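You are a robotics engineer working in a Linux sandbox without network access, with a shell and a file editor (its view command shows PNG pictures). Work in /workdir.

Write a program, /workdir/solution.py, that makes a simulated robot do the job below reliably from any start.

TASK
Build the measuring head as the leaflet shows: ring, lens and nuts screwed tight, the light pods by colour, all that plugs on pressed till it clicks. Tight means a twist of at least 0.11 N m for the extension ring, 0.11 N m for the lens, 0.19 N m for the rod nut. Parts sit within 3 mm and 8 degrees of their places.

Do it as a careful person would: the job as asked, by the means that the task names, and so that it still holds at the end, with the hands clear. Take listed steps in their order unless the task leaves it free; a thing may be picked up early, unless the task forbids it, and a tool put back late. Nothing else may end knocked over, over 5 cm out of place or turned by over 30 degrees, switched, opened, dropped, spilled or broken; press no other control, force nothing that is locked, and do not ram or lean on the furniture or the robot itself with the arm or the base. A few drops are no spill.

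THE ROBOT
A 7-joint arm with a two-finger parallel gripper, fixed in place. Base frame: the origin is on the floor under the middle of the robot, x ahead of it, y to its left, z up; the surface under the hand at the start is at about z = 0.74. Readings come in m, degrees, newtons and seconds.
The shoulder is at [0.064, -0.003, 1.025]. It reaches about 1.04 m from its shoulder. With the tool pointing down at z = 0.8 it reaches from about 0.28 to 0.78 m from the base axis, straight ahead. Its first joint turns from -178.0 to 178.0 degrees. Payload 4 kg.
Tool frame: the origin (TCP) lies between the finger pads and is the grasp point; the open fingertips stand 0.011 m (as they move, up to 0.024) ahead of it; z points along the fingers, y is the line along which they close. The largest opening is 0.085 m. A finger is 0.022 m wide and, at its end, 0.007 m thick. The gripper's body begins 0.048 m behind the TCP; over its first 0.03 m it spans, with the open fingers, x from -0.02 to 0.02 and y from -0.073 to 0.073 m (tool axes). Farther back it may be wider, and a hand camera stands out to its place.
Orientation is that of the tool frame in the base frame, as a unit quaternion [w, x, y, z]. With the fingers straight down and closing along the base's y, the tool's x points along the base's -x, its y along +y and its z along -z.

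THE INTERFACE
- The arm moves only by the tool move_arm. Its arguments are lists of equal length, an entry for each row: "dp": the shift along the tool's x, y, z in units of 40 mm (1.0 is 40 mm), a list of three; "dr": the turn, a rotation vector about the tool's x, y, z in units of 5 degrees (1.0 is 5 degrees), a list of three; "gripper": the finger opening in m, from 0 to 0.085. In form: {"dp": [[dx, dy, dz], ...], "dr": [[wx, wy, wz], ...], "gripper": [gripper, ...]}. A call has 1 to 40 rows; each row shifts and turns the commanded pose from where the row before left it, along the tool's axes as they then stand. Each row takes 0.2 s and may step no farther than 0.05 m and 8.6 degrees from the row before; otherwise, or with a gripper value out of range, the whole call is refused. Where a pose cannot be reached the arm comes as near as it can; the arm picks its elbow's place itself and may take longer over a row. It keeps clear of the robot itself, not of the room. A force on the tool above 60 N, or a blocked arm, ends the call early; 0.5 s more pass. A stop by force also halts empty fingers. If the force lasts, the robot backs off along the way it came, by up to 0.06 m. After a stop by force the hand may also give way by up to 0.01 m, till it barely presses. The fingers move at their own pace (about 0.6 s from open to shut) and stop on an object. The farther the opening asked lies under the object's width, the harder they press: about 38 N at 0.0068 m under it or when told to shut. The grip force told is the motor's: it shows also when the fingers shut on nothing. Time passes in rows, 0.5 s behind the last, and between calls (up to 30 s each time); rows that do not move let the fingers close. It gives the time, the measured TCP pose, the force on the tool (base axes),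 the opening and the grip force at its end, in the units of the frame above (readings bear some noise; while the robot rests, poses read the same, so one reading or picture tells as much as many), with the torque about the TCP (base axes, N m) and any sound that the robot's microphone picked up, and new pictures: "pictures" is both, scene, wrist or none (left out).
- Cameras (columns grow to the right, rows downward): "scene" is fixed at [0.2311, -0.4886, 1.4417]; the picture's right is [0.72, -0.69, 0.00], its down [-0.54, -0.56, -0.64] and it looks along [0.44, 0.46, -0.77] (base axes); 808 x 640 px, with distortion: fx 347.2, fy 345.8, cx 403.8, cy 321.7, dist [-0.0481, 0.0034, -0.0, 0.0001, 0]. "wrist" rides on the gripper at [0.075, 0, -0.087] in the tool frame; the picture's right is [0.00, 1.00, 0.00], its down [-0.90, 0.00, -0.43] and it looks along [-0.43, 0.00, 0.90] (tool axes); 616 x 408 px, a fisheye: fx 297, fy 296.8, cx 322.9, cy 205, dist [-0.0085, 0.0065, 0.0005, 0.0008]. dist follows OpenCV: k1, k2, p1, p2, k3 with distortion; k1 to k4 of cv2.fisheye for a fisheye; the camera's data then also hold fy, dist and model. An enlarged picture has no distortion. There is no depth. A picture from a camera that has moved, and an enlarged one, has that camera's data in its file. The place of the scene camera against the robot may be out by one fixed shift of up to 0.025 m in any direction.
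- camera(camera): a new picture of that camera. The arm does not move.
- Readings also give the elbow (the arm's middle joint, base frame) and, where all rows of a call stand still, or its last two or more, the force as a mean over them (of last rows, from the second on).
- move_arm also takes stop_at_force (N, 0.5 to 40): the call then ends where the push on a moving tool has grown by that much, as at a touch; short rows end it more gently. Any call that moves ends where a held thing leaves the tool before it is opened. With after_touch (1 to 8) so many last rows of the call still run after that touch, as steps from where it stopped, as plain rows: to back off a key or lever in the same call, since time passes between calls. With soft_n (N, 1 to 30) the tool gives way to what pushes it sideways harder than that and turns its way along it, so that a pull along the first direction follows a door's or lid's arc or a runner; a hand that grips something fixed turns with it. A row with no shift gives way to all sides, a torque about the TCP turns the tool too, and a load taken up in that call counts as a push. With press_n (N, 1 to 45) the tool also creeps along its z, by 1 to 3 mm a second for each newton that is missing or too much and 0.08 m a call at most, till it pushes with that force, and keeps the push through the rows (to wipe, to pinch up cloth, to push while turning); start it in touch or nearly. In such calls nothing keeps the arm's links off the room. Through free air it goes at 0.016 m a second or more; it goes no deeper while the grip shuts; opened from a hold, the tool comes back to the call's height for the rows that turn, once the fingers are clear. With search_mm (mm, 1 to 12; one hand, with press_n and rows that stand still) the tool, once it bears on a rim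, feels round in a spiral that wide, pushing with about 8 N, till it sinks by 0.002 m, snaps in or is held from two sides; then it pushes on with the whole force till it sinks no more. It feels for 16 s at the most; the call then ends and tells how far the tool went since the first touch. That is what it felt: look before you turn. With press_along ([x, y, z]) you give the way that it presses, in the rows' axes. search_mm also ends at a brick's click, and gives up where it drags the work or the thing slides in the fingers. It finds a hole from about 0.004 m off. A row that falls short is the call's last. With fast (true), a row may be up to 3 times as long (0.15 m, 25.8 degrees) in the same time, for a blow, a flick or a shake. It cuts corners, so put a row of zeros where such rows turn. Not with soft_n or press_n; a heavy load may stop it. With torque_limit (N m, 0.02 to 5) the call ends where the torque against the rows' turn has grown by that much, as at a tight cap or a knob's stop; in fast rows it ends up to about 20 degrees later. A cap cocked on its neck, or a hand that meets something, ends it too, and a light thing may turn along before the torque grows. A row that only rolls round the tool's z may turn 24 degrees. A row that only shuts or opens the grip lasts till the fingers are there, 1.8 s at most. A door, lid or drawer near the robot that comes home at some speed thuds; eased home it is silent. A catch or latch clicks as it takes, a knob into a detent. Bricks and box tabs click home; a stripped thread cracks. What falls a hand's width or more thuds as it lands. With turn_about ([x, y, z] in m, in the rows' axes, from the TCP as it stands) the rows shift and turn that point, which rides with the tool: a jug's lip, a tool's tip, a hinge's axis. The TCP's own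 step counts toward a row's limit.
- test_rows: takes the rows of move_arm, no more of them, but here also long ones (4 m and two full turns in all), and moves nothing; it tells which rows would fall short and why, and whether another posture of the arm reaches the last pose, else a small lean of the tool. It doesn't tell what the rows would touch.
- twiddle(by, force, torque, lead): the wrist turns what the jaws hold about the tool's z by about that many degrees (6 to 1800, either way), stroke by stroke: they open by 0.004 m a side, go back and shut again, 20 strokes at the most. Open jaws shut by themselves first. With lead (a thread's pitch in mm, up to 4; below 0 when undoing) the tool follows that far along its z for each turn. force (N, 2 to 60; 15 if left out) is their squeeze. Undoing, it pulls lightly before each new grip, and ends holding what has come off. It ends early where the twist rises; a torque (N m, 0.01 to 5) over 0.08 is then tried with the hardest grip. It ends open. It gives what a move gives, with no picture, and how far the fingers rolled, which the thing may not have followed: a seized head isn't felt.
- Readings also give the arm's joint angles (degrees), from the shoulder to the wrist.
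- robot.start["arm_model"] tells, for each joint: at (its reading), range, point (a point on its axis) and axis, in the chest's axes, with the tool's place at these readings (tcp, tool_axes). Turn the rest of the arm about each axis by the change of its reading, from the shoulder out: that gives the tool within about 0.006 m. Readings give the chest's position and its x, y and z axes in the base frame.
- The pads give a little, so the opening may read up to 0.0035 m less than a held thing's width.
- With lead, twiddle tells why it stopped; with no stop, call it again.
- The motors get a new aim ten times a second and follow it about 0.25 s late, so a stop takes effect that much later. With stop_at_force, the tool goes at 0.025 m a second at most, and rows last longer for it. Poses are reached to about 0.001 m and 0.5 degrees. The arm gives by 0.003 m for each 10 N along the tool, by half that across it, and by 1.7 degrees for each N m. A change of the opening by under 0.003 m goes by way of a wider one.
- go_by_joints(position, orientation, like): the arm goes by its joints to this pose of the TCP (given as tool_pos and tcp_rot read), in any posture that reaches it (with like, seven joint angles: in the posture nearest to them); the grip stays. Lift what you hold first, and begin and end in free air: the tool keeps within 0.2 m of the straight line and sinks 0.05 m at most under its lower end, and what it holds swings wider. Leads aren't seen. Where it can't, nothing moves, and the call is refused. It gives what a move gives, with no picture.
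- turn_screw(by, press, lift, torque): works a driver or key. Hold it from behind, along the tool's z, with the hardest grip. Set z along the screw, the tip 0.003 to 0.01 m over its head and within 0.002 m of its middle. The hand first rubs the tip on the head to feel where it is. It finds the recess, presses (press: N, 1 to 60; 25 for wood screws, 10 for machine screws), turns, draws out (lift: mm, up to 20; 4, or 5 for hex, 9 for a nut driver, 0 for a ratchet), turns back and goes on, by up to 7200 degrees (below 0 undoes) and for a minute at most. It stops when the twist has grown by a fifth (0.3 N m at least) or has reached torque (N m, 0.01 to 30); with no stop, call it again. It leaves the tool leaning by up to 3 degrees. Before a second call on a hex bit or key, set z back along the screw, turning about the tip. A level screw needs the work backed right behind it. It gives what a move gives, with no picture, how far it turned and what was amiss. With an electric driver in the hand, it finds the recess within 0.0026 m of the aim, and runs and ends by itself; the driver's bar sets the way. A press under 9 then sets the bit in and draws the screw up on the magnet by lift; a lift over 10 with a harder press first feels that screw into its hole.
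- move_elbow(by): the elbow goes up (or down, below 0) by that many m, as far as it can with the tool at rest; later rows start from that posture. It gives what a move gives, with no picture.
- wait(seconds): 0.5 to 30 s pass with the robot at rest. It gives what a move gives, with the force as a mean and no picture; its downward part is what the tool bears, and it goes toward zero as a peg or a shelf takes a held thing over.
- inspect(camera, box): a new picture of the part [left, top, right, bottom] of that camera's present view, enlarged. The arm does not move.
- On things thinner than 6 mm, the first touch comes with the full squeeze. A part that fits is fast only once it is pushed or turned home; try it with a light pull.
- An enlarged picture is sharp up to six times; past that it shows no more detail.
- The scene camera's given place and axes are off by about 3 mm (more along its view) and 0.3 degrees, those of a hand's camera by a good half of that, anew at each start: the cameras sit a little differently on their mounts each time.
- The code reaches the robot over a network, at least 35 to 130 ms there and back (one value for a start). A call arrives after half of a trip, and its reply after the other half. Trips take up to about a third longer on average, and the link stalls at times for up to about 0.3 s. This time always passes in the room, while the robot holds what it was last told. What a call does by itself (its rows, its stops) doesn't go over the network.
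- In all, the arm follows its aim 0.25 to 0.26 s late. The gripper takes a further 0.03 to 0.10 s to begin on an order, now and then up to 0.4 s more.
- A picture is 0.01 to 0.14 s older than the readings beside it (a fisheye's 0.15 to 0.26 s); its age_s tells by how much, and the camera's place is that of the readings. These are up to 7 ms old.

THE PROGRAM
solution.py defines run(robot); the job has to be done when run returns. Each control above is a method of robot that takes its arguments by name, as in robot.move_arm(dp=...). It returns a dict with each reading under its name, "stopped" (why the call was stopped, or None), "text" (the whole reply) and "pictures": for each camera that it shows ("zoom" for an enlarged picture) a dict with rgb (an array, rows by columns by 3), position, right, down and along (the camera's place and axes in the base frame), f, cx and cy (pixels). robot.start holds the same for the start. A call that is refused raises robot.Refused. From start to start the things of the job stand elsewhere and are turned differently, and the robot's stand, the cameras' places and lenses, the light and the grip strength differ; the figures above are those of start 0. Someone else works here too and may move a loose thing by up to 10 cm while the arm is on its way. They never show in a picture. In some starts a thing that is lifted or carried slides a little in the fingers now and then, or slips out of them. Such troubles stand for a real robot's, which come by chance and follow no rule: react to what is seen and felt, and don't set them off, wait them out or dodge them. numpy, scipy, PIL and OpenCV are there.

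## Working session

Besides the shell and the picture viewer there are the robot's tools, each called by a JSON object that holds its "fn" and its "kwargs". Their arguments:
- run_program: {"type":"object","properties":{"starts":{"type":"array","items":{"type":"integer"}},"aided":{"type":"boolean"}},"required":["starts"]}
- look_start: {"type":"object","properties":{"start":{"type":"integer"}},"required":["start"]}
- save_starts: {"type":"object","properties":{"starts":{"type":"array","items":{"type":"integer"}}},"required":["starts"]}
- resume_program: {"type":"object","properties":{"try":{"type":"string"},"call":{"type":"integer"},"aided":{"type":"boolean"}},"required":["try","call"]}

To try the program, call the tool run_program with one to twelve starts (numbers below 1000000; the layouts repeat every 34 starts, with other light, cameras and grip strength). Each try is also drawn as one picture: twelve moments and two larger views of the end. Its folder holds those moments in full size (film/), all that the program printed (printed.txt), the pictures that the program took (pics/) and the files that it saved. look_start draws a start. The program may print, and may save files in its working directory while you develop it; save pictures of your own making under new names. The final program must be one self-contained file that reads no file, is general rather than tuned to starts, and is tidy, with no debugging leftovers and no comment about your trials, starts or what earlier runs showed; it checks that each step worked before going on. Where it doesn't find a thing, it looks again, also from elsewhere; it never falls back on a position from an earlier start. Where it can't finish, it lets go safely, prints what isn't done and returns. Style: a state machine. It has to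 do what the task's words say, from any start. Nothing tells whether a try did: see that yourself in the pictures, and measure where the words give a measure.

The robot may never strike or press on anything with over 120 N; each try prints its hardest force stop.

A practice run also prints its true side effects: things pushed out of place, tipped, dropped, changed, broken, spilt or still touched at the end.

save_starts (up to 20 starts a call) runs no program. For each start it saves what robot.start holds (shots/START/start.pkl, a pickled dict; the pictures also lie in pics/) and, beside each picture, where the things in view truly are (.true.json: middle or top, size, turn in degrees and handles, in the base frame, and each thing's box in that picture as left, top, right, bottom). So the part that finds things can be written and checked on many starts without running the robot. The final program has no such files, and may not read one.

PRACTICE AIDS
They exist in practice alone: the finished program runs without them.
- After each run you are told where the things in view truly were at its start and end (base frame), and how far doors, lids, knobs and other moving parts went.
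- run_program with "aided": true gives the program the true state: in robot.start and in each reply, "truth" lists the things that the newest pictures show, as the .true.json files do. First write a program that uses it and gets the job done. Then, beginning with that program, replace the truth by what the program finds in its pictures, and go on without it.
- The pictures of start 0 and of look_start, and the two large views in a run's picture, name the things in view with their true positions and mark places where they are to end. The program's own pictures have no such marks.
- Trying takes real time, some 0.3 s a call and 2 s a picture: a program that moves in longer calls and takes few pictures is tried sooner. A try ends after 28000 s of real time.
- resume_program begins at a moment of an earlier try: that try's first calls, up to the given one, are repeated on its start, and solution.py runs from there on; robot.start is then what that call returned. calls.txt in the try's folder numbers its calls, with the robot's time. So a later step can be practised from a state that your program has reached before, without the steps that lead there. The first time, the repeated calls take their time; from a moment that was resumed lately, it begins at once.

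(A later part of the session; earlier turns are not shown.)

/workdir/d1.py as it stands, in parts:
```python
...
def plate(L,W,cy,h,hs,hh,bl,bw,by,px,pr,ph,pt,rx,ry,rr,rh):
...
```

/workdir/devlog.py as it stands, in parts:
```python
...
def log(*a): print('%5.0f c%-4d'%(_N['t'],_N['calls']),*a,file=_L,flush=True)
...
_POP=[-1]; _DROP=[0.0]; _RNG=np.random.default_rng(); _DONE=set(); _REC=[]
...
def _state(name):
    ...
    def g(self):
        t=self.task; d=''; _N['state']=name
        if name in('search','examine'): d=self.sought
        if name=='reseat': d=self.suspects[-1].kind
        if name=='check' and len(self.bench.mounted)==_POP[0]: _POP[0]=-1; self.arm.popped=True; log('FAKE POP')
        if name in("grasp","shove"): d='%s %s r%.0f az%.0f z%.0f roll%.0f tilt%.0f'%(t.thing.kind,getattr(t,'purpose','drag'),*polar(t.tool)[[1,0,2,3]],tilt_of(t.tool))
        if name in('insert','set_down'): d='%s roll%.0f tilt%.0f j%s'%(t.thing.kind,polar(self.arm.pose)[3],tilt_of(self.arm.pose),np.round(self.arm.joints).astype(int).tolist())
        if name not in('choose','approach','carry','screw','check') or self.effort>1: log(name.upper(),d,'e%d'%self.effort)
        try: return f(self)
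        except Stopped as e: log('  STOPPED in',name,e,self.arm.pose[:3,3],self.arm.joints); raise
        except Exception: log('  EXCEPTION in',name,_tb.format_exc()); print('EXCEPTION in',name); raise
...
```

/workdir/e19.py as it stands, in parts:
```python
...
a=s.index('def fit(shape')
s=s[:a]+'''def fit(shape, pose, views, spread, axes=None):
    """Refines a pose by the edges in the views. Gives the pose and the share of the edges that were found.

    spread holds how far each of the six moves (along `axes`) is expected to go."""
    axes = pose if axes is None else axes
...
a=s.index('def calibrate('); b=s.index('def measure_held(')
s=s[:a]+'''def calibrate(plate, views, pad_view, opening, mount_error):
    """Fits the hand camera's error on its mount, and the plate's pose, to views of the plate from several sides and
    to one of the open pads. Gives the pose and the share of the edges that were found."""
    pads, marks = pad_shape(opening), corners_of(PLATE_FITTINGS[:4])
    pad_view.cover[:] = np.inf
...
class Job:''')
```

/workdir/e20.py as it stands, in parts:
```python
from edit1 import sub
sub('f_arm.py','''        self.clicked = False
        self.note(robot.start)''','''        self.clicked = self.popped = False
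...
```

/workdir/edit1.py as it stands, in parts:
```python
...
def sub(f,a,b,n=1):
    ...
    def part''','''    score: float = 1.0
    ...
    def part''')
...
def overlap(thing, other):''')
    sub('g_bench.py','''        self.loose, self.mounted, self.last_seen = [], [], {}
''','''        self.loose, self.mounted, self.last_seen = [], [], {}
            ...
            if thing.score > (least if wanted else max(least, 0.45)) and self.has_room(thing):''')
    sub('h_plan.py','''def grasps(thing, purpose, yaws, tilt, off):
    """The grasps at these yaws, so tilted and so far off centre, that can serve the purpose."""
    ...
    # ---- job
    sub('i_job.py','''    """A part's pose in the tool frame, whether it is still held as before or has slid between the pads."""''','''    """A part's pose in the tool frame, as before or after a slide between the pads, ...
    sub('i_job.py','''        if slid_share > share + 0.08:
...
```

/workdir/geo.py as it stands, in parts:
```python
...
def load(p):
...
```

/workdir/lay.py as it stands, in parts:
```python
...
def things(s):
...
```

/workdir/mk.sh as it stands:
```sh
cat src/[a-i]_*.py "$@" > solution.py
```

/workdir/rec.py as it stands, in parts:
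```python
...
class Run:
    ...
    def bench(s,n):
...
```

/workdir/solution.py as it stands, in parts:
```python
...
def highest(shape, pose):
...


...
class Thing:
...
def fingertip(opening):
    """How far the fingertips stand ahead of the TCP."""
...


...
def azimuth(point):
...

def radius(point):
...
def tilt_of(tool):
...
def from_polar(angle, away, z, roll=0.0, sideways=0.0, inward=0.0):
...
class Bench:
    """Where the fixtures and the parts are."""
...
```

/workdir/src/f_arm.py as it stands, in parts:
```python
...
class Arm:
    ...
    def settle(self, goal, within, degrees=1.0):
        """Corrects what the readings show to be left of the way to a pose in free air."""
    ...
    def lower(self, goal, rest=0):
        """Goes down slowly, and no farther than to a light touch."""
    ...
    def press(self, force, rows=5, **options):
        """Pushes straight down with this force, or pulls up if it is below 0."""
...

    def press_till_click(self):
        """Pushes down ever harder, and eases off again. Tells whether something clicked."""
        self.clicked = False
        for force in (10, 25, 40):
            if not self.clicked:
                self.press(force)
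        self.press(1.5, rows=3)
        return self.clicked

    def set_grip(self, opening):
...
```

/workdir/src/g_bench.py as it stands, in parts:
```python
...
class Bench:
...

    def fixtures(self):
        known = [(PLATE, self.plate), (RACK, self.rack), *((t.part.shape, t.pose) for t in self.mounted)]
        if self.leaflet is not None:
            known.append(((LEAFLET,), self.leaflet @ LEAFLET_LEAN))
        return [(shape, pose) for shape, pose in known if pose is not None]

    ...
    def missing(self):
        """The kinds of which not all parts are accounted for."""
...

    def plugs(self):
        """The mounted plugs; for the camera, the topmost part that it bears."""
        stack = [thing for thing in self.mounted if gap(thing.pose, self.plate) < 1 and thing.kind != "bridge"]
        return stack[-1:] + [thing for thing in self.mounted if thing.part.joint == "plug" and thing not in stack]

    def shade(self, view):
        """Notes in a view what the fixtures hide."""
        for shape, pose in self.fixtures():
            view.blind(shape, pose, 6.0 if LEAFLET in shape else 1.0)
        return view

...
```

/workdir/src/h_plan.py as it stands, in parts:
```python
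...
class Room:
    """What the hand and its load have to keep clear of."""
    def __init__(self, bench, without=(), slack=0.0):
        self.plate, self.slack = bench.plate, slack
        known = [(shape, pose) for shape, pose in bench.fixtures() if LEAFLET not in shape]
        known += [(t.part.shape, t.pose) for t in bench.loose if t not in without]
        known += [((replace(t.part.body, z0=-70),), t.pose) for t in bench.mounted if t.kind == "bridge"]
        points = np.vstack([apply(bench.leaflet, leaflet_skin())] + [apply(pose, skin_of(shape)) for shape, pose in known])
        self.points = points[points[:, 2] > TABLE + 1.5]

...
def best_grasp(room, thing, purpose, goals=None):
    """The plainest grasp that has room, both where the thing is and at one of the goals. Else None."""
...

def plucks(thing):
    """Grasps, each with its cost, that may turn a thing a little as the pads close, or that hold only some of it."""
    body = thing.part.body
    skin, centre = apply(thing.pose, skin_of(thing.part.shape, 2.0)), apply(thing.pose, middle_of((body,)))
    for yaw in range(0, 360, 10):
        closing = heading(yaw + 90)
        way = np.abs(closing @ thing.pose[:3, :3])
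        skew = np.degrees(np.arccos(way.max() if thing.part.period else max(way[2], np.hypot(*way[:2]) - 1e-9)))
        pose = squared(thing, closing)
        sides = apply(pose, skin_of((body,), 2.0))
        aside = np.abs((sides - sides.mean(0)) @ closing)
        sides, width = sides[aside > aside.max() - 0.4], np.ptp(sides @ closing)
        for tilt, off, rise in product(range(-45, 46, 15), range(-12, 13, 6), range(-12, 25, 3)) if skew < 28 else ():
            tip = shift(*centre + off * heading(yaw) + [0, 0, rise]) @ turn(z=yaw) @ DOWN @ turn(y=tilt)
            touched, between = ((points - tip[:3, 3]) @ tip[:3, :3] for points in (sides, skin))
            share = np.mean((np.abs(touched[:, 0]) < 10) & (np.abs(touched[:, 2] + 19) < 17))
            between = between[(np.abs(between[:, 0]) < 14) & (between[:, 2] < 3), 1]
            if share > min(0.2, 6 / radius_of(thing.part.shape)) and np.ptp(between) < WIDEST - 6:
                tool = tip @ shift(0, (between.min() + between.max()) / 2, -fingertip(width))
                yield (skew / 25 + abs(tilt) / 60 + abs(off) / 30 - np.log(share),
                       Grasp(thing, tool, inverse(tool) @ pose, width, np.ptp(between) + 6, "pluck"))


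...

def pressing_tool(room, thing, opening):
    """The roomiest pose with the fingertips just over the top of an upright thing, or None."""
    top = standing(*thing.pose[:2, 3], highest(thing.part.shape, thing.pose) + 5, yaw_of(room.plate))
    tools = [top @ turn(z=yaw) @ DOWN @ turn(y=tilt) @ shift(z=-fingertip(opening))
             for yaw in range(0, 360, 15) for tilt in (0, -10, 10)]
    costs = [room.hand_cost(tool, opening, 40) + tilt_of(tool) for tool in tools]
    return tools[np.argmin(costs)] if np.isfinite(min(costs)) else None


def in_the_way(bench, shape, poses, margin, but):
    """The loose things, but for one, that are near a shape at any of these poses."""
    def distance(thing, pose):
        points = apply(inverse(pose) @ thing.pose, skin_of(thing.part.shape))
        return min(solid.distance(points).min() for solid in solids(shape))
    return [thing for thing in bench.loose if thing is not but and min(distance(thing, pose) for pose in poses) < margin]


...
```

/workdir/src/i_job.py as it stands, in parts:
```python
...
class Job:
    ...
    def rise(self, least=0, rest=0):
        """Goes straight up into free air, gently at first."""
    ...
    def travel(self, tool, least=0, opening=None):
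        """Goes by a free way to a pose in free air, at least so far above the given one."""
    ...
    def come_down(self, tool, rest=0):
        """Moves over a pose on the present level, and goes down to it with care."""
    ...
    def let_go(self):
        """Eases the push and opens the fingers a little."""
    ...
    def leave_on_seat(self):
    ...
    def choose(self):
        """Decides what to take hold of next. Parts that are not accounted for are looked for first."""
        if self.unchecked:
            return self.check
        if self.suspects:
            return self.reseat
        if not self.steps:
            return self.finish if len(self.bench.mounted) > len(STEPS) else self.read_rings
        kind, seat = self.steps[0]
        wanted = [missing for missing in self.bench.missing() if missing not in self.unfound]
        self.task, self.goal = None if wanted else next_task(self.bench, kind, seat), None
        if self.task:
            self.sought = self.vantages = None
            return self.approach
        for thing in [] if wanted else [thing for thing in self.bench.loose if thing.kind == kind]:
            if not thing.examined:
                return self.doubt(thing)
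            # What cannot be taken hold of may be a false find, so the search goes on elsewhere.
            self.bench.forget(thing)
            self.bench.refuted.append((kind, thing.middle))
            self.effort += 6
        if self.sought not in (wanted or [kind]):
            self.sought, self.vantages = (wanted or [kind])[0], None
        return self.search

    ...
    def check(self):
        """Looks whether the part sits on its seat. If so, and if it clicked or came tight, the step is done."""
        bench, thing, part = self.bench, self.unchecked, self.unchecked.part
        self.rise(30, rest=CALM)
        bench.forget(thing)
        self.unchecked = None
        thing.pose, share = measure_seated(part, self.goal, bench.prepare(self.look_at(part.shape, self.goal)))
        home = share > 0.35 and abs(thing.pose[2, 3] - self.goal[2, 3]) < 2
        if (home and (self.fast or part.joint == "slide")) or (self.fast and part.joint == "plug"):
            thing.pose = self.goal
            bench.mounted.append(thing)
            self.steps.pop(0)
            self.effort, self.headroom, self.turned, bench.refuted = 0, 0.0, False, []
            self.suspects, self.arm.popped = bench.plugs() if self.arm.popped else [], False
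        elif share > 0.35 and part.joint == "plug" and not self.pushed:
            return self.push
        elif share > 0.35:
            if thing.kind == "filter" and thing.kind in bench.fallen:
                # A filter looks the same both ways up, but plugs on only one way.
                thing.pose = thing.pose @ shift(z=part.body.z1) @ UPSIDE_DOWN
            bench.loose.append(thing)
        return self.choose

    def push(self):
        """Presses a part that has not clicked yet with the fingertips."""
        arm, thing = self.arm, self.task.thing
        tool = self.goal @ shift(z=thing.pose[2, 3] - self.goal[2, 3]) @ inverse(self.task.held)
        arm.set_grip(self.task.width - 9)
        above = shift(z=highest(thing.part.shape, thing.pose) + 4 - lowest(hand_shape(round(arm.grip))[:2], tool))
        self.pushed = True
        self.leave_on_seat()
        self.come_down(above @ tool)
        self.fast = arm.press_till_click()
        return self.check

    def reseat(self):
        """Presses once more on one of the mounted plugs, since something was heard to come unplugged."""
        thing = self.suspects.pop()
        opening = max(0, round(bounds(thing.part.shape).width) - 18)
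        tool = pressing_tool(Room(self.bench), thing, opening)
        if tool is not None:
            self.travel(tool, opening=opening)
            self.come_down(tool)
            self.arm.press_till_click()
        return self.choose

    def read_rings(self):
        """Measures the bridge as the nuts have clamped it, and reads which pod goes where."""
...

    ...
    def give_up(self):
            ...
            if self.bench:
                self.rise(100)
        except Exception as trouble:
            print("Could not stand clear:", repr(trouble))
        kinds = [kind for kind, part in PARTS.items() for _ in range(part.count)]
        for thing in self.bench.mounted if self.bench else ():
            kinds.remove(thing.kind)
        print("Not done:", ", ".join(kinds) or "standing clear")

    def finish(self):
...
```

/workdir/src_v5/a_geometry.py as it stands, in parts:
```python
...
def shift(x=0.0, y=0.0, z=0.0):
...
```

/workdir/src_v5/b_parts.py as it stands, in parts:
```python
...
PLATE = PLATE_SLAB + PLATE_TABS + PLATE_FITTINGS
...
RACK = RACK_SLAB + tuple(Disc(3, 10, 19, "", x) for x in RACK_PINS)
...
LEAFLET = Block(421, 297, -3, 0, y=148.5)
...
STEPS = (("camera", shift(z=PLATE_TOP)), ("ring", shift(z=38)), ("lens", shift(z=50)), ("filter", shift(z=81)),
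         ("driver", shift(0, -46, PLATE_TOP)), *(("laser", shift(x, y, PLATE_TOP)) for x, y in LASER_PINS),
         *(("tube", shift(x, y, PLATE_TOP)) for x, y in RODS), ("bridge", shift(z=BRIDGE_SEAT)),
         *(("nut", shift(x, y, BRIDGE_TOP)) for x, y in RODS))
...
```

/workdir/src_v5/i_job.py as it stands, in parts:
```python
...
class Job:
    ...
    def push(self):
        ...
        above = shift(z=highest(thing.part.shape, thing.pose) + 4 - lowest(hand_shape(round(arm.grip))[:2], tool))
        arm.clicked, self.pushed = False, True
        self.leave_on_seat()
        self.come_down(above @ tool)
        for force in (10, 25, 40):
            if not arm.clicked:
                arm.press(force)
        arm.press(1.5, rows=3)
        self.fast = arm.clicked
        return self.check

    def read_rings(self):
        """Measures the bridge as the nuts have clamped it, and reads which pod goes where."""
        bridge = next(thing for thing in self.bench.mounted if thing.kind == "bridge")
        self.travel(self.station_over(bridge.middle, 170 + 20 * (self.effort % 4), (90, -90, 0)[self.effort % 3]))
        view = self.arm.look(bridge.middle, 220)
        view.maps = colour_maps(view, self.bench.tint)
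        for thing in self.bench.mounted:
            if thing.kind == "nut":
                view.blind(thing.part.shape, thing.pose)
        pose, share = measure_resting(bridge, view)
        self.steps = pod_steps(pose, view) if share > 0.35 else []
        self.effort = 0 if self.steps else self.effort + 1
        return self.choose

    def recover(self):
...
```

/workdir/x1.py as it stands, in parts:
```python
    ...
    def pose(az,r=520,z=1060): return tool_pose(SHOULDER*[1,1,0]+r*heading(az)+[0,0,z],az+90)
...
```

```bash
cd /workdir && cat > e22.py <<'E'
from edit1 import sub
import re
def cut(f,a,b):
    s=open('src/'+f).read(); i=s.index(a); j=s.index(b,i); open('src/'+f,'w').write(s[:i]+s[j:])
cut('h_plan.py','def pressing_tool','def in_the_way')
cut('g_bench.py','    def plugs(self)','    def shade(')
cut('i_job.py','    def reseat(self)','    def read_rings')
sub('g_bench.py','''    def fixtures(self):
        known = [(PLATE, self.plate), (RACK, self.rack), *((t.part.shape, t.pose) for t in self.mounted)]
''','''    def fixtures(self, without=()):
        known = [(PLATE, self.plate), (RACK, self.rack)] + [(t.part.shape, t.pose) for t in self.mounted if t not in without]
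''')
sub('h_plan.py','bench.fixtures() if LEAFLET','bench.fixtures(without) if LEAFLET')
sub('h_plan.py','''def plucks(thing):''','''def plan_regrip(bench, things):
    """A grasp of the first possible of these mounted things."""
    return next(filter(None, (best_grasp(Room(bench, [thing]), thing, "stand") for thing in things)), None)


def plucks(thing):''')
sub('f_arm.py','''    def press_till_click(self):
        """Pushes down ever harder, and eases off again. Tells whether something clicked."""
        self.clicked = False
        for force in (10, 25, 40):
            if not self.clicked:
                self.press(force)
        self.press(1.5, rows=3)
        return self.clicked
''','''    def press_till_click(self, *forces):
        """Pushes down with one force after the other till a click has been heard, and eases off again."""
        for force in forces:
            if not self.clicked:
                self.press(force)
        self.press(1.5, rows=3)
''')
sub('i_job.py','''        self.pushed = True
        self.leave_on_seat()
        self.come_down(above @ tool)
        self.fast = arm.press_till_click()
        return self.check
''','''        arm.clicked, self.pushed = False, True
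        self.leave_on_seat()
        self.come_down(above @ tool)
        arm.press_till_click(10, 25)
        self.fast = arm.clicked
        return self.check

    def reseat(self):
        """Grips and presses one of the mounted plugs, since something was heard to come unplugged."""
        arm, task = self.arm, self.task
        self.effort += 1
        self.suspects.remove(task.thing)
        self.travel(task.tool, opening=task.opening)
        arm.settle(shift(z=arm.pose[2, 3] - task.tool[2, 3]) @ task.tool, 1.0)
        arm.lower(task.tool)
        arm.settle(task.tool, 0.4)
        arm.clicked = False
        arm.set_grip(0)
        arm.press_till_click(6, 12)
        self.let_go()
        if arm.clicked:
            self.suspects = []
        return self.choose
''')
sub('i_job.py','''            self.suspects, self.arm.popped = bench.plugs() if self.arm.popped else [], False
''','')
sub('i_job.py','''        if self.suspects:
            return self.reseat
        if not self.steps:
            return self.finish if len(self.bench.mounted) > len(STEPS) else self.read_rings
        kind, seat = self.steps[0]
        wanted = [missing for missing in self.bench.missing() if missing not in self.unfound]
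''','''        if self.arm.popped:
            self.suspects, self.arm.popped = [thing for thing in self.bench.mounted if thing.part.joint == "plug"], False
        wanted = [missing for missing in self.bench.missing() if missing not in self.unfound]
        self.task = None if wanted else plan_regrip(self.bench, self.suspects)
        if self.task:
            return self.reseat
        if not self.steps:
            return self.finish if len(self.bench.mounted) > len(STEPS) else self.read_rings
        kind, seat = self.steps[0]
''')
sub('i_job.py','''        for thing in self.bench.mounted if self.bench else ():
            kinds.remove(thing.kind)
''','''        for thing in self.bench.mounted if self.bench else ():
            if thing not in self.suspects:
                kinds.remove(thing.kind)
''')
sub('i_job.py','''        self.rise(100)
        print("The measuring head is built.")''','''        self.rise(100)
        if self.suspects:
            print("Not done: one of these may have come unplugged:", ", ".join(thing.kind for thing in self.suspects))
        else:
            print("The measuring head is built.")''')
E
python e22.py; grep -n "press_till_click\|let_go" src/i_job.py; sed -i "s/d=self.suspects\[-1\].kind/d='%s roll%.0f tilt%.0f'%(t.thing.kind,polar(t.tool)[3],tilt_of(t.tool))/" devlog.py; export OMP_NUM_THREADS=1; sh mk.sh devlog.py; for n in 2 6 15; do timeout 300 python mock.py 55 $n; grep -E "RESEAT|POP|EXC|END|STOPPED" /tmp/mock/log.txt; done
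```

```text
138:    def let_go(self):
355:        self.let_go()
400:        self.let_go()
421:            self.let_go()
452:        self.let_go()
513:        arm.press_till_click(10, 25)
528:        arm.press_till_click(6, 12)
529:        self.let_go()
The measuring head is built.
  327 c94   FAKE POP
  329 c96   RESEAT camera roll-74 tilt30 e0
 1034 c449  END real 21 s cpu 22 pics 149
Not done: one of these may have come unplugged: camera
  522 c230  FAKE POP
  524 c232  RESEAT filter roll-0 tilt0 e0
  535 c240  RESEAT driver roll16 tilt10 e1
  549 c249  RESEAT laser roll-4 tilt0 e2
  563 c258  RESEAT laser roll21 tilt0 e3
 1069 c476  END real 47 s cpu 47 pics 149
Not done: one of these may have come unplugged: camera, filter
 1011 c437  FAKE POP
 1013 c439  RESEAT driver roll16 tilt10 e0
 1027 c447  RESEAT laser roll11 tilt0 e1
 1042 c456  RESEAT laser roll21 tilt0 e2
 1058 c465  RESEAT white pod roll-3 tilt0 e3
 1071 c474  RESEAT blue pod roll3 tilt0 e4
 1084 c483  RESEAT green pod roll32 tilt0 e5
 1097 c492  RESEAT red pod roll-4 tilt0 e6
 1111 c502  END real 55 s cpu 56 pics 149
```

```bash
cd /workdir && export OMP_NUM_THREADS=1; cat > q2.py <<'E'
import pickle,time
from solution import *
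PL=pickle.load(open('/workdir/plates.pkl','rb')); FX=pickle.load(open('/workdir/fix.pkl','rb'))
for s in PL:
    if s not in FX: continue
    out=[]
    for n in (1,2,3,4,5,7,9):
        b=Bench(*PL[s]); b.leaflet=FX[s][0]; b.mounted=[Thing(k,b.plate@p) for k,p in STEPS[:n]]; t=time.time()
        g=plan_regrip(b,b.mounted[:1]); out.append((n,round(tilt_of(g.tool)) if g else None,round(time.time()-t,1)))
    print(s,out)
E
timeout 500 python q2.py
```

```text
34 [(1, 0, 0.2), (2, 0, 0.0), (3, 37, 2.3), (4, 37, 0.7), (5, 37, 0.7), (7, 37, 0.8), (9, 37, 0.8)]
35 [(1, 0, 0.0), (2, 0, 0.0), (3, 30, 1.0), (4, 30, 0.7), (5, 25, 0.7), (7, 25, 0.7), (9, 25, 0.9)]
39 [(1, 0, 0.0), (2, 0, 0.0), (3, 30, 0.7), (4, 30, 1.2), (5, 30, 1.2), (7, 30, 1.2), (9, 30, 0.9)]
42 [(1, 0, 0.0), (2, 0, 0.0), (3, 30, 0.7), (4, 30, 0.6), (5, 30, 0.6), (7, 30, 0.8), (9, 30, 1.0)]
45 [(1, 0, 0.0), (2, 0, 0.0), (3, 30, 0.8), (4, 30, 0.8), (5, None, 0.9), (7, None, 0.9), (9, None, 1.0)]
48 [(1, 0, 0.0), (2, 0, 0.0), (3, 30, 0.6), (4, 30, 0.6), (5, None, 0.8), (7, None, 0.9), (9, None, 1.2)]
51 [(1, 0, 0.0), (2, 0, 0.0), (3, 30, 0.8), (4, 30, 0.7), (5, None, 1.1), (7, None, 1.0), (9, None, 1.1)]
55 [(1, 0, 0.0), (2, 0, 0.0), (3, 30, 0.6), (4, 30, 0.6), (5, None, 0.8), (7, None, 0.8), (9, None, 0.8)]
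58 [(1, 0, 0.0), (2, 0, 0.0), (3, 30, 0.6), (4, 30, 0.6), (5, 30, 0.7), (7, 30, 0.7), (9, 30, 0.7)]
63 [(1, 0, 0.0), (2, 0, 0.0), (3, 30, 0.8), (4, 30, 0.8), (5, 30, 0.7), (7, 30, 0.7), (9, 30, 0.7)]
65 [(1, 0, 0.0), (2, 0, 0.0), (3, 37, 0.5), (4, 37, 0.5), (5, 37, 0.6), (7, 37, 0.7), (9, 37, 0.6)]
```

```bash
cd /workdir && cat > devpop.py <<'E'
_POP[0]=int(_RNG.choice([2,3,3,6,11,15,-1,-1])); _REAL=[_POP[0]+1 if _POP[0] in(2,3) else -1]
if _REAL[0]>0: _POP[0]=-1
_choose=Job.choose
def _choose2(self):
    if len(self.bench.mounted)==_REAL[0] and not self.unchecked:
        _REAL[0]=-1; log('REAL POP'); t=self.bench.mounted[-1]; a=self.arm; p=t.pose[:3,3]
        tool=from_polar(azimuth(p),radius(p),highest(t.part.shape,t.pose)+4+fingertip(14),0)
        self.travel(tool,opening=14); self.come_down(tool)
        for f in (10,25,40,45):
            if not a.popped: a.press(f)
        a.press(1.5,rows=3); self.rise(30)
    return _choose(self)
Job.choose=_choose2
E
export OMP_NUM_THREADS=1; sh mk.sh devlog.py devpop.py; sed 's/_RNG.choice(\[2,3,3,6,11,15,-1,-1\])/3/' -i solution.py; timeout 300 python mock.py 55; grep -A4 -E "RESEAT|POP|EXC|END|STOPPED" /tmp/mock/log.txt | cut -c1-150; sh mk.sh devlog.py devpop.py
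```

```text
The measuring head is built.
  373 c130  REAL POP
  378 c133      move_arm {'press_n': 10.0} off [ 0.   0.  13.4] F [0, 0, 0] w 14.0 0 
  380 c134      move_arm {'press_n': 25.0} off [ 0.   0.  13.4] F [0, 0, 0] w 14.0 0 {'heard': 'snap'}
  381 c135      move_arm {'press_n': 40.0} off [ 0.   0.  13.4] F [0, 0, 0] w 14.0 0 {'heard': 'snap'}
  383 c136      move_arm {'press_n': 45.0} off [ 0.   0.  13.4] F [0, 0, 0] w 14.0 0 {'heard': 'snap'}
--
 1026 c448  END real 21 s cpu 21 pics 149
```

{"fn": "run_program", "kwargs": {"starts": [177,178,183,186,189,192,197,198,200,202], "aided": true}}

```text
start 177: the program ran to its end; ended at 1160 s after 440 calls; force stops 0; side effects: none; picture: runs/034_start177/film.png
truly, at the start (base frame, m): spacer tube middle [0.283, 0.604, 0.785], turned -62.0 degrees; spacer tube middle [0.305, 0.563, 0.785], turned -62.0 degrees; light bridge middle [0.774, 0.13, 0.748], turned 129.0 degrees; camera middle [0.459, 0.119, 0.755], turned -129.0 degrees; extension ring middle [0.153, 0.451, 0.748], turned 57.0 degrees; lens middle [0.1, 0.636, 0.758], turned -37.0 degrees; filter middle [0.342, 0.249, 0.745], turned -168.0 degrees; line laser middle [0.283, 0.711, 0.761], turned 112.0 degrees; line laser middle [0.28, 0.442, 0.761], turned 163.0 degrees; light driver middle [0.396, 0.696, 0.749], turned 157.0 degrees; rod nut middle [0.601, 0.164, 0.747], turned -91.0 degrees; rod nut middle [0.518, 0.071, 0.747], turned 8.0 degrees; light pod middle [0.43, 0.048, 0.747], turned -5.0 degrees; light pod middle [0.517, 0.134, 0.747], turned 117.0 degrees; light pod middle [0.54, 0.019, 0.747], turned 5.0 degrees; light pod middle [0.582, 0.084, 0.747], turned -56.0 degrees
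truly, at the end (base frame, m): spacer tube middle [0.399, 0.376, 0.787], turned -77.0 degrees; light bridge middle [0.451, 0.313, 0.83], turned -45.0 degrees; camera middle [0.451, 0.313, 0.767], turned -135.0 degrees; lens middle [0.451, 0.313, 0.809], turned -77.0 degrees; filter middle [0.451, 0.313, 0.827], turned -168.0 degrees; line laser middle [0.455, 0.243, 0.773], turned 87.0 degrees; line laser middle [0.382, 0.317, 0.773], turned 148.0 degrees; light driver middle [0.419, 0.28, 0.761], turned 134.0 degrees; rod nut middle [0.399, 0.376, 0.839], turned -79.0 degrees; rod nut middle [0.515, 0.26, 0.839], turned -2.0 degrees; light pod middle [0.415, 0.324, 0.84], turned 40.0 degrees; light pod middle [0.462, 0.277, 0.84], turned 132.0 degrees; light pod middle [0.486, 0.301, 0.84], turned 36.0 degrees; light pod middle [0.44, 0.348, 0.84], turned -57.0 degrees; leaflet middle [0.65, 0.476, 0.873], turned -41.0 degrees; peg board middle [0.315, 0.543, 0.749], turned -62.0 degrees
The measuring head is built.

start 178: the program ran to its end; ended at 1129 s after 500 calls; force stops 0; side effects: none; picture: runs/034_start178/film.png
truly, at the start (base frame, m): spacer tube middle [0.281, 0.543, 0.785], turned -58.0 degrees; spacer tube middle [0.305, 0.504, 0.785], turned -58.0 degrees; light bridge middle [0.851, 0.07, 0.748], turned -99.0 degrees; camera middle [0.465, 0.111, 0.755], turned -151.0 degrees; extension ring middle [0.098, 0.395, 0.748], turned 22.0 degrees; lens middle [0.124, 0.575, 0.758], turned -63.0 degrees; filter middle [0.284, 0.255, 0.745], turned -29.0 degrees; line laser middle [0.201, 0.368, 0.761], turned 118.0 degrees; line laser middle [0.483, 0.323, 0.773], turned -100.0 degrees; light driver middle [0.388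, 0.753, 0.749], turned -125.0 degrees; rod nut middle [0.599, 0.27, 0.747], turned -79.0 degrees; rod nut middle [0.717, 0.092, 0.747], turned 61.0 degrees; light pod middle [0.521, 0.082, 0.747], turned 38.0 degrees; light pod middle [0.473, 0.017, 0.747], turned 11.0 degrees; light pod middle [0.584, -0.058, 0.747], turned 123.0 degrees; light pod middle [0.545, -0.032, 0.747], turned -78.0 degrees
truly, at the end (base frame, m): spacer tube middle [0.281, 0.543, 0.785], turned -58.0 degrees; spacer tube middle [0.305, 0.504, 0.785], turned -58.0 degrees; light bridge middle [0.851, 0.07, 0.748], turned -99.0 degrees; camera middle [0.092, 0.472, 0.759], turned 83.0 degrees; extension ring middle [0.089, 0.452, 0.756], turned 175.0 degrees; lens middle [0.124, 0.575, 0.758], turned -63.0 degrees; filter middle [0.284, 0.255, 0.745], turned -29.0 degrees; line laser middle [0.201, 0.368, 0.761], turned 118.0 degrees; line laser middle [0.189, 0.461, 0.761], turned -49.0 degrees; light driver middle [0.388, 0.753, 0.749], turned -125.0 degrees; rod nut middle [0.599, 0.27, 0.747], turned -79.0 degrees; rod nut middle [0.717, 0.092, 0.747], turned 61.0 degrees; light pod middle [0.521, 0.082, 0.747], turned 38.0 degrees; light pod middle [0.473, 0.017, 0.747], turned 11.0 degrees; light pod middle [0.584, -0.058, 0.747], turned 123.0 degrees; light pod middle [0.545, -0.032, 0.747], turned -78.0 degrees
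Not done: ring, lens, filter, driver, laser, laser, tube, tube, bridge, nut, nut, white pod, blue pod, green pod, red pod

start 183: the program ran to its end; ended at 1197 s after 443 calls; force stops 0; side effects: none; picture: runs/034_start183/film.png
truly, at the start (base frame, m): spacer tube middle [0.297, 0.734, 0.785], turned -56.0 degrees; spacer tube middle [0.323, 0.696, 0.785], turned -56.0 degrees; light bridge middle [0.67, 0.403, 0.748], turned -41.0 degrees; camera middle [0.526, 0.533, 0.755], turned -135.0 degrees; extension ring middle [0.2, 0.446, 0.748], turned 71.0 degrees; lens middle [0.236, 0.584, 0.758], turned 33.0 degrees; filter middle [0.361, 0.378, 0.745], turned 108.0 degrees; line laser middle [0.339, 0.508, 0.761], turned 163.0 degrees; line laser middle [0.345, 0.566, 0.761], turned -133.0 degrees; light driver middle [0.416, 0.522, 0.749], turned 40.0 degrees; rod nut middle [0.648, 0.269, 0.747], turned -176.0 degrees; rod nut middle [0.612, 0.2, 0.747], turned 41.0 degrees; light pod middle [0.623, 0.132, 0.747], turned 119.0 degrees; light pod middle [0.414, 0.209, 0.747], turned 112.0 degrees; light pod middle [0.692, 0.221, 0.747], turned -59.0 degrees; light pod middle [0.535, 0.291, 0.747], turned 121.0 degrees
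truly, at the end (base frame, m): spacer tube middle [0.434, 0.482, 0.787], turned -72.0 degrees; light bridge middle [0.486, 0.419, 0.83], turned -45.0 degrees; camera middle [0.486, 0.419, 0.767], turned -135.0 degrees; lens middle [0.486, 0.419, 0.809], turned 0.0 degrees; filter middle [0.486, 0.419, 0.827], turned 98.0 degrees; line laser middle [0.417, 0.423, 0.773], turned 149.0 degrees; line laser middle [0.491, 0.349, 0.773], turned -148.0 degrees; light driver middle [0.454, 0.386, 0.761], turned -45.0 degrees; rod nut middle [0.434, 0.482, 0.839], turned -180.0 degrees; rod nut middle [0.55, 0.366, 0.839], turned 35.0 degrees; light pod middle [0.451, 0.43, 0.84], turned 149.0 degrees; light pod middle [0.497, 0.384, 0.84], turned 126.0 degrees; light pod middle [0.521, 0.408, 0.84], turned -45.0 degrees; light pod middle [0.475, 0.455, 0.84], turned -179.0 degrees; leaflet middle [0.728, 0.611, 0.873], turned -38.0 degrees; peg board middle [0.336, 0.677, 0.749], turned -56.0 degrees
The measuring head is built.

start 186: the program ran to its end; ended at 1302 s after 489 calls; force stops 0; side effects: none; picture: runs/034_start186/film.png
truly, at the start (base frame, m): spacer tube middle [0.406, 0.549, 0.785], turned -52.0 degrees; spacer tube middle [0.434, 0.512, 0.785], turned -52.0 degrees; light bridge middle [0.806, 0.231, 0.748], turned 140.0 degrees; camera middle [0.234, 0.376, 0.755], turned 54.0 degrees; extension ring middle [0.422, 0.363, 0.748], turned 165.0 degrees; lens middle [0.38, 0.44, 0.758], turned -123.0 degrees; filter middle [0.564, 0.392, 0.745], turned -54.0 degrees; line laser middle [0.503, 0.672, 0.761], turned 130.0 degrees; line laser middle [0.646, 0.341, 0.761], turned 45.0 degrees; light driver middle [0.479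, 0.236, 0.749], turned 115.0 degrees; rod nut middle [0.754, 0.156, 0.747], turned 66.0 degrees; rod nut middle [0.79, 0.122, 0.747], turned -113.0 degrees; light pod middle [0.672, -0.011, 0.747], turned 89.0 degrees; light pod middle [0.563, -0.014, 0.747], turned 137.0 degrees; light pod middle [0.726, -0.015, 0.747], turned -174.0 degrees; light pod middle [0.598, 0.073, 0.747], turned -92.0 degrees
truly, at the end (base frame, m): spacer tube middle [0.54, 0.306, 0.787], turned -83.0 degrees; light bridge middle [0.592, 0.243, 0.83], turned -45.0 degrees; camera middle [0.593, 0.242, 0.767], turned 45.0 degrees; lens middle [0.593, 0.242, 0.809], turned -153.0 degrees; filter middle [0.593, 0.242, 0.827], turned -72.0 degrees; line laser middle [0.597, 0.173, 0.773], turned 76.0 degrees; line laser middle [0.523, 0.246, 0.773], turned 44.0 degrees; light driver middle [0.56, 0.209, 0.761], turned 135.0 degrees; rod nut middle [0.54, 0.306, 0.839], turned 85.0 degrees; rod nut middle [0.656, 0.19, 0.839], turned -135.0 degrees; light pod middle [0.557, 0.254, 0.84], turned 119.0 degrees; light pod middle [0.604, 0.207, 0.84], turned 152.0 degrees; light pod middle [0.628, 0.231, 0.84], turned -144.0 degrees; light pod middle [0.581, 0.278, 0.84], turned -77.0 degrees; peg board middle [0.448, 0.494, 0.749], turned -52.0 degrees; leaflet middle [0.838, 0.456, 0.873], turned -48.0 degrees
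Not done: one of these may have come unplugged: camera

start 189: the program ran to its end; ended at 1150 s after 434 calls; force stops 0; side effects: none; picture: runs/034_start189/film.png
truly, at the start (base frame, m): spacer tube middle [0.311, 0.576, 0.785], turned -67.0 degrees; spacer tube middle [0.329, 0.534, 0.785], turned -67.0 degrees; light bridge middle [0.839, -0.012, 0.748], turned -176.0 degrees; camera middle [0.298, 0.333, 0.755], turned -43.0 degrees; extension ring middle [0.23, 0.308, 0.748], turned -18.0 degrees; lens middle [0.141, 0.459, 0.758], turned 7.0 degrees; filter middle [0.447, 0.368, 0.745], turned 86.0 degrees; line laser middle [0.434, 0.424, 0.761], turned 125.0 degrees; line laser middle [0.381, 0.308, 0.761], turned 5.0 degrees; light driver middle [0.362, 0.624, 0.749], turned 121.0 degrees; rod nut middle [0.654, 0.231, 0.747], turned -104.0 degrees; rod nut middle [0.679, 0.012, 0.747], turned -110.0 degrees; light pod middle [0.658, -0.034, 0.747], turned 83.0 degrees; light pod middle [0.422, 0.089, 0.747], turned -117.0 degrees; light pod middle [0.632, -0.1, 0.747], turned 139.0 degrees; light pod middle [0.557, 0.051, 0.747], turned 110.0 degrees
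truly, at the end (base frame, m): spacer tube middle [0.47, 0.305, 0.787], turned -97.0 degrees; light bridge middle [0.522, 0.241, 0.83], turned -45.0 degrees; camera middle [0.522, 0.242, 0.767], turned -45.0 degrees; lens middle [0.522, 0.242, 0.809], turned -40.0 degrees; filter middle [0.522, 0.242, 0.827], turned 133.0 degrees; line laser middle [0.526, 0.173, 0.773], turned 124.0 degrees; line laser middle [0.453, 0.246, 0.773], turned -8.0 degrees; light driver middle [0.489, 0.209, 0.761], turned 135.0 degrees; rod nut middle [0.469, 0.306, 0.839], turned -107.0 degrees; rod nut middle [0.585, 0.19, 0.839], turned -111.0 degrees; light pod middle [0.487, 0.252, 0.84], turned 112.0 degrees; light pod middle [0.533, 0.206, 0.84], turned -103.0 degrees; light pod middle [0.557, 0.23, 0.84], turned 155.0 degrees; light pod middle [0.511, 0.276, 0.84], turned 141.0 degrees; leaflet middle [0.712, 0.483, 0.873], turned -42.0 degrees; peg board middle [0.338, 0.513, 0.749], turned -67.0 degrees
The measuring head is built.

start 192: the program ran to its end; ended at 1249 s after 455 calls; force stops 0; side effects: none; picture: runs/034_start192/film.png
truly, at the start (base frame, m): spacer tube middle [0.403, 0.624, 0.785], turned -25.0 degrees; spacer tube middle [0.445, 0.604, 0.785], turned -25.0 degrees; light bridge middle [0.894, 0.187, 0.748], turned 153.0 degrees; camera middle [0.426, 0.438, 0.755], turned -40.0 degrees; extension ring middle [0.289, 0.517, 0.748], turned -79.0 degrees; lens middle [0.293, 0.63, 0.758], turned -90.0 degrees; filter middle [0.251, 0.405, 0.745], turned -180.0 degrees; line laser middle [0.324, 0.358, 0.761], turned 118.0 degrees; line laser middle [0.773, 0.366, 0.761], turned 119.0 degrees; light driver middle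 [0.4, 0.366, 0.749], turned 176.0 degrees; rod nut middle [0.675, 0.336, 0.747], turned -20.0 degrees; rod nut middle [0.639, 0.164, 0.747], turned -54.0 degrees; light pod middle [0.616, 0.041, 0.747], turned -16.0 degrees; light pod middle [0.665, 0.203, 0.747], turned -119.0 degrees; light pod middle [0.734, 0.046, 0.747], turned 70.0 degrees; light pod middle [0.681, 0.075, 0.747], turned 43.0 degrees
truly, at the end (base frame, m): spacer tube middle [0.621, 0.295, 0.787], turned -55.0 degrees; spacer tube middle [0.504, 0.412, 0.787], turned -41.0 degrees; light bridge middle [0.557, 0.348, 0.83], turned -45.0 degrees; camera middle [0.557, 0.348, 0.767], turned 45.0 degrees; extension ring middle [0.557, 0.348, 0.786], turned -108.0 degrees; lens middle [0.557, 0.348, 0.809], turned -132.0 degrees; filter middle [0.557, 0.348, 0.827], turned 150.0 degrees; line laser middle [0.488, 0.352, 0.773], turned 102.0 degrees; line laser middle [0.561, 0.279, 0.773], turned 100.0 degrees; light driver middle [0.525, 0.315, 0.761], turned 135.0 degrees; rod nut middle [0.621, 0.296, 0.839], turned -34.0 degrees; rod nut middle [0.505, 0.412, 0.839], turned -46.0 degrees; light pod middle [0.522, 0.36, 0.84], turned 28.0 degrees; light pod middle [0.568, 0.313, 0.84], turned -104.0 degrees; light pod middle [0.592, 0.337, 0.84], turned 99.0 degrees; light pod middle [0.546, 0.384, 0.84], turned 57.0 degrees
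Not done: one of these may have come unplugged: camera, filter

start 197: the program ran to its end; ended at 1698 s after 646 calls; force stops 0; side effects: none; picture: runs/034_start197/film.png
truly, at the start (base frame, m): spacer tube middle [0.408, 0.501, 0.785], turned -81.0 degrees; spacer tube middle [0.416, 0.456, 0.785], turned -81.0 degrees; light bridge middle [0.701, 0.177, 0.748], turned -50.0 degrees; camera middle [0.124, 0.436, 0.755], turned 8.0 degrees; extension ring middle [0.319, 0.318, 0.748], turned -88.0 degrees; lens middle [0.194, 0.305, 0.758], turned -28.0 degrees; filter middle [0.33, 0.576, 0.745], turned 164.0 degrees; line laser middle [0.619, 0.274, 0.761], turned 130.0 degrees; line laser middle [0.648, 0.344, 0.761], turned 76.0 degrees; light driver middle [0.295, 0.483, 0.749], turned -104.0 degrees; rod nut middle [0.57, 0.119, 0.747], turned -139.0 degrees; rod nut middle [0.684, 0.058, 0.747], turned 100.0 degrees; light pod middle [0.7, -0.101, 0.747], turned -153.0 degrees; light pod middle [0.463, 0.154, 0.747], turned 85.0 degrees; light pod middle [0.594, -0.035, 0.747], turned 16.0 degrees; light pod middle [0.573, 0.007, 0.747], turned -119.0 degrees
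truly, at the end (base frame, m): spacer tube middle [0.469, 0.305, 0.787], turned -110.0 degrees; light bridge middle [0.522, 0.242, 0.83], turned -45.0 degrees; camera middle [0.522, 0.242, 0.767], turned -45.0 degrees; lens middle [0.522, 0.242, 0.809], turned -57.0 degrees; filter middle [0.522, 0.242, 0.827], turned 134.0 degrees; line laser middle [0.453, 0.246, 0.773], turned 131.0 degrees; line laser middle [0.526, 0.173, 0.773], turned 91.0 degrees; light driver middle [0.489, 0.209, 0.761], turned -45.0 degrees; rod nut middle [0.47, 0.305, 0.839], turned -85.0 degrees; rod nut middle [0.585, 0.19, 0.839], turned 162.0 degrees; light pod middle [0.486, 0.254, 0.84], turned -108.0 degrees; light pod middle [0.533, 0.207, 0.84], turned 101.0 degrees; light pod middle [0.557, 0.231, 0.84], turned 16.0 degrees; light pod middle [0.511, 0.277, 0.84], turned -90.0 degrees; peg board middle [0.419, 0.433, 0.749], turned -81.0 degrees; leaflet middle [0.824, 0.397, 0.873], turned -47.0 degrees
The measuring head is built.

start 198: the program ran to its end; ended at 1296 s after 521 calls; force stops 0; side effects: none; picture: runs/034_start198/film.png
truly, at the start (base frame, m): spacer tube middle [0.49, 0.345, 0.785], turned -85.0 degrees; spacer tube middle [0.494, 0.299, 0.785], turned -85.0 degrees; light bridge middle [0.627, -0.228, 0.748], turned -177.0 degrees; camera middle [0.561, -0.027, 0.755], turned -150.0 degrees; extension ring middle [0.371, 0.148, 0.748], turned -58.0 degrees; lens middle [0.36, 0.229, 0.758], turned 171.0 degrees; filter middle [0.507, 0.137, 0.745], turned -66.0 degrees; line laser middle [0.644, 0.419, 0.761], turned 107.0 degrees; line laser middle [0.575, 0.303, 0.761], turned 122.0 degrees; light driver middle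 [0.605, 0.09, 0.749], turned 167.0 degrees; rod nut middle [0.446, -0.183, 0.747], turned 172.0 degrees; rod nut middle [0.519, -0.33, 0.747], turned -114.0 degrees; light pod middle [0.402, -0.294, 0.747], turned -15.0 degrees; light pod middle [0.296, -0.226, 0.747], turned -111.0 degrees; light pod middle [0.429, -0.384, 0.747], turned -90.0 degrees; light pod middle [0.362, -0.214, 0.747], turned 113.0 degrees
truly, at the end (base frame, m): spacer tube middle [0.498, -0.13, 0.787], turned -146.0 degrees; spacer tube middle [0.498, 0.034, 0.787], turned -115.0 degrees; light bridge middle [0.49, -0.048, 0.83], turned -90.0 degrees; camera middle [0.49, -0.048, 0.767], turned 180.0 degrees; extension ring middle [0.49, -0.048, 0.786], turned -86.0 degrees; lens middle [0.49, -0.048, 0.809], turned 146.0 degrees; filter middle [0.49, -0.048, 0.827], turned -80.0 degrees; line laser middle [0.444, -0.1, 0.773], turned 93.0 degrees; line laser middle [0.444, 0.004, 0.773], turned 92.0 degrees; light driver middle [0.444, -0.048, 0.761], turned 90.0 degrees; rod nut middle [0.498, 0.034, 0.839], turned 90.0 degrees; rod nut middle [0.498, -0.13, 0.839], turned -115.0 degrees; light pod middle [0.473, -0.015, 0.84], turned 30.0 degrees; light pod middle [0.473, -0.081, 0.84], turned -82.0 degrees; light pod middle [0.507, -0.081, 0.84], turned -30.0 degrees; light pod middle [0.507, -0.015, 0.84], turned 109.0 degrees
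The measuring head is built.

start 200: the program ran to its end; ended at 1482 s after 555 calls; force stops 0; side effects: none; picture: runs/034_start200/film.png
truly, at the start (base frame, m): spacer tube middle [0.265, 0.703, 0.785], turned -50.0 degrees; spacer tube middle [0.294, 0.668, 0.785], turned -50.0 degrees; light bridge middle [0.722, 0.184, 0.748], turned -50.0 degrees; camera middle [0.52, 0.519, 0.755], turned -152.0 degrees; extension ring middle [0.234, 0.492, 0.748], turned 47.0 degrees; lens middle [0.142, 0.655, 0.758], turned -159.0 degrees; filter middle [0.299, 0.525, 0.745], turned 75.0 degrees; line laser middle [0.272, 0.466, 0.761], turned 139.0 degrees; line laser middle [0.126, 0.51, 0.761], turned -70.0 degrees; light driver middle [0.207, 0.394, 0.749], turned -105.0 degrees; rod nut middle [0.588, 0.449, 0.747], turned 84.0 degrees; rod nut middle [0.569, 0.25, 0.747], turned 101.0 degrees; light pod middle [0.548, 0.034, 0.747], turned 37.0 degrees; light pod middle [0.53, 0.385, 0.747], turned 62.0 degrees; light pod middle [0.544, 0.086, 0.747], turned 84.0 degrees; light pod middle [0.445, 0.219, 0.747], turned 10.0 degrees
truly, at the end (base frame, m): spacer tube middle [0.399, 0.447, 0.787], turned -65.0 degrees; spacer tube middle [0.515, 0.331, 0.787], turned -9.0 degrees; light bridge middle [0.451, 0.383, 0.83], turned -45.0 degrees; camera middle [0.451, 0.383, 0.767], turned -135.0 degrees; extension ring middle [0.451, 0.383, 0.786], turned 4.0 degrees; lens middle [0.451, 0.383, 0.809], turned 161.0 degrees; filter middle [0.451, 0.383, 0.827], turned 60.0 degrees; line laser middle [0.382, 0.388, 0.773], turned 124.0 degrees; line laser middle [0.455, 0.314, 0.773], turned -116.0 degrees; light driver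 middle [0.419, 0.351, 0.761], turned -45.0 degrees; rod nut middle [0.399, 0.447, 0.839], turned 80.0 degrees; rod nut middle [0.515, 0.331, 0.839], turned 86.0 degrees; light pod middle [0.415, 0.394, 0.84], turned 82.0 degrees; light pod middle [0.462, 0.348, 0.84], turned 61.0 degrees; light pod middle [0.486, 0.372, 0.84], turned 99.0 degrees; light pod middle [0.439, 0.418, 0.84], turned -6.0 degrees
The measuring head is built.

start 202: the program ran to its end; ended at 1446 s after 531 calls; force stops 0; side effects: none; picture: runs/034_start202/film.png
truly, at the start (base frame, m): spacer tube middle [0.454, 0.462, 0.785], turned -58.0 degrees; spacer tube middle [0.479, 0.423, 0.785], turned -58.0 degrees; light bridge middle [0.543, 0.066, 0.748], turned -41.0 degrees; camera middle [0.604, 0.306, 0.755], turned -173.0 degrees; extension ring middle [0.261, 0.371, 0.748], turned 105.0 degrees; lens middle [0.165, 0.351, 0.758], turned 80.0 degrees; filter middle [0.698, 0.278, 0.745], turned 98.0 degrees; line laser middle [0.393, 0.204, 0.761], turned -77.0 degrees; line laser middle [0.423, 0.282, 0.761], turned 117.0 degrees; light driver middle [0.538, 0.507, 0.749], turned -159.0 degrees; rod nut middle [0.672, 0.219, 0.747], turned -119.0 degrees; rod nut middle [0.745, 0.134, 0.747], turned -177.0 degrees; light pod middle [0.727, -0.062, 0.747], turned -42.0 degrees; light pod middle [0.705, 0.001, 0.747], turned 75.0 degrees; light pod middle [0.645, -0.165, 0.747], turned 120.0 degrees; light pod middle [0.616, -0.042, 0.747], turned -37.0 degrees
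truly, at the end (base frame, m): spacer tube middle [0.505, 0.27, 0.787], turned -73.0 degrees; light bridge middle [0.558, 0.206, 0.83], turned -45.0 degrees; camera middle [0.557, 0.207, 0.767], turned -135.0 degrees; lens middle [0.557, 0.207, 0.809], turned 41.0 degrees; filter middle [0.557, 0.207, 0.827], turned 98.0 degrees; line laser middle [0.488, 0.211, 0.773], turned -76.0 degrees; line laser middle [0.561, 0.137, 0.773], turned 118.0 degrees; light driver middle [0.525, 0.174, 0.761], turned 135.0 degrees; rod nut middle [0.505, 0.27, 0.839], turned -124.0 degrees; rod nut middle [0.621, 0.154, 0.839], turned 161.0 degrees; light pod middle [0.522, 0.218, 0.84], turned -12.0 degrees; light pod middle [0.569, 0.171, 0.84], turned 90.0 degrees; light pod middle [0.593, 0.195, 0.84], turned 134.0 degrees; light pod middle [0.547, 0.242, 0.84], turned -7.0 degrees; peg board middle [0.491, 0.403, 0.749], turned -58.0 degrees; leaflet middle [0.839, 0.406, 0.873], turned -43.0 degrees
Not done: one of these may have come unplugged: camera, filter
```

```bash
cd /workdir; for s in 177 178 183 186 189 192 197 198 200 202; do echo == $s; grep -E "POP|RESEAT|'pop'|EXC|STOPPED|thud|DROP_OFF|DRAW_OFF|PUSH|SHOVE|REFUSED|END" runs/034_start$s/log.txt | cut -c1-150; done
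```

```text
== 177
 1160 c440  END real 1692 s cpu 50 pics 126
== 178
  208 c103      twiddle {'by': 1800, 'force': 15, 'torque': 0.08, 'lead': 1.0} off [0.5 0.  2.4] F [0.4, 0.9, 0.2] w 31.6 37.5 {'stopped': 'it has com
  226 c113  RESEAT camera roll12 tilt0 e1
  239 c115      move_arm {}  F [0.05, 0.15, -0.39] w 45.8 0.1 {'heard': 'thud'}
  596 c276  DROP_OFF  e10
  726 c331  DROP_OFF  e16
  911 c413  DROP_OFF  e25
 1109 c492  DROP_OFF  e32
 1129 c500  END real 1837 s cpu 151 pics 167
== 183
  606 c275  SHOVE bridge drag r732 az33 z769 roll-60 tilt15 e1
 1197 c443  END real 1821 s cpu 72 pics 137
== 186
  504 c210  FAKE POP
  506 c212  RESEAT filter roll6 tilt0 e0
  525 c224  RESEAT driver roll22 tilt10 e1
  544 c235  RESEAT laser roll2 tilt0 e2
  561 c245  RESEAT laser roll27 tilt0 e3
  656 c303  SHOVE bridge drag r782 az17 z769 roll-15 tilt15 e1
 1302 c489  END real 1907 s cpu 99 pics 138
== 189
  388 c135  REAL POP
  398 c141      move_arm {'press_n': 40.0} off [3.2 5.4 7.7] F [-8.25, -2.3, 35.88] w 15.5 4.9 {'heard': 'pop'}
  400 c143  RESEAT camera roll17 tilt30 e0
 1150 c434  END real 1706 s cpu 53 pics 116
== 192
  560 c253  SHOVE bridge drag r848 az13 z769 roll-15 tilt30 e1
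 1042 c346  FAKE POP
 1044 c348  RESEAT driver roll11 tilt10 e0
 1066 c358  RESEAT laser roll6 tilt0 e1
 1089 c369  RESEAT laser roll16 tilt0 e2
 1249 c455  END real 1899 s cpu 111 pics 133
== 197
  475 c185  FAKE POP
  477 c187  RESEAT camera roll17 tilt30 e0
  499 c199  RESEAT filter roll2 tilt0 e1
  514 c210  RESEAT driver roll19 tilt10 e2
  531 c220  RESEAT laser roll-2 tilt0 e3
  549 c233  RESEAT laser roll25 tilt0 e4
  584 c256      move_arm {} off [ -1.9   0.5 108.5] F [0.03, -2.08, -0.09] w 0.0 22.4 {'stopped': 'stopped in row 9: the held thing left the tool; the
  584 c256    STOPPED in carry stopped in row 9: the held thing left the tool; the commanded pose is now the measured one [467.4 305.8 933.8] [34.1, 3
  739 c310  DROP_OFF  e2
  864 c371      move_arm {} off [-16.2  36.5 109.9] F [0.2, -1.5, 0.2] w 0.1 22.8 {'stopped': 'stopped in row 15: the held thing left the tool; the co
  864 c371    STOPPED in carry stopped in row 15: the held thing left the tool; the commanded pose is now the measured one [569.7 226.1 935.9] [24.5, 
 1338 c513    STOPPED in carry stopped in row 8: the held thing left the tool; the commanded pose is now the measured one [596.3 181.  888.2] [17.7, 4
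 1698 c646  END real 2452 s cpu 258 pics 171
== 198
  390 c136  REAL POP
 1296 c521  END real 1947 s cpu 77 pics 139
== 200
   72 c38     STOPPED in carry stopped in row 5: the held thing left the tool; the commanded pose is now the measured one [520.8 517.5 848.2] [55.8, 6
  544 c228  FAKE POP
  546 c230  RESEAT camera roll1 tilt25 e0
  570 c245  RESEAT filter roll1 tilt0 e1
  585 c256  RESEAT driver roll1 tilt10 e2
  603 c268  RESEAT laser roll-5 tilt0 e3
  622 c283  RESEAT laser roll6 tilt0 e4
  656 c306      move_arm {} off [-11.7  37.6 112.9] F [1.5, -0.8, -0.4] w 0.0 20.2 {'stopped': 'stopped in row 10: the held thing left the tool; the c
  656 c306    STOPPED in carry stopped in row 10: the held thing left the tool; the commanded pose is now the measured one [386.  482.8 937.6] [48.0, 
 1482 c555  END real 2087 s cpu 209 pics 147
== 202
 1194 c387  FAKE POP
 1196 c389  RESEAT driver roll25 tilt10 e0
 1225 c404  RESEAT laser roll19 tilt0 e1
 1252 c420  RESEAT laser roll30 tilt0 e2
 1446 c531  END real 2203 s cpu 259 pics 141
```

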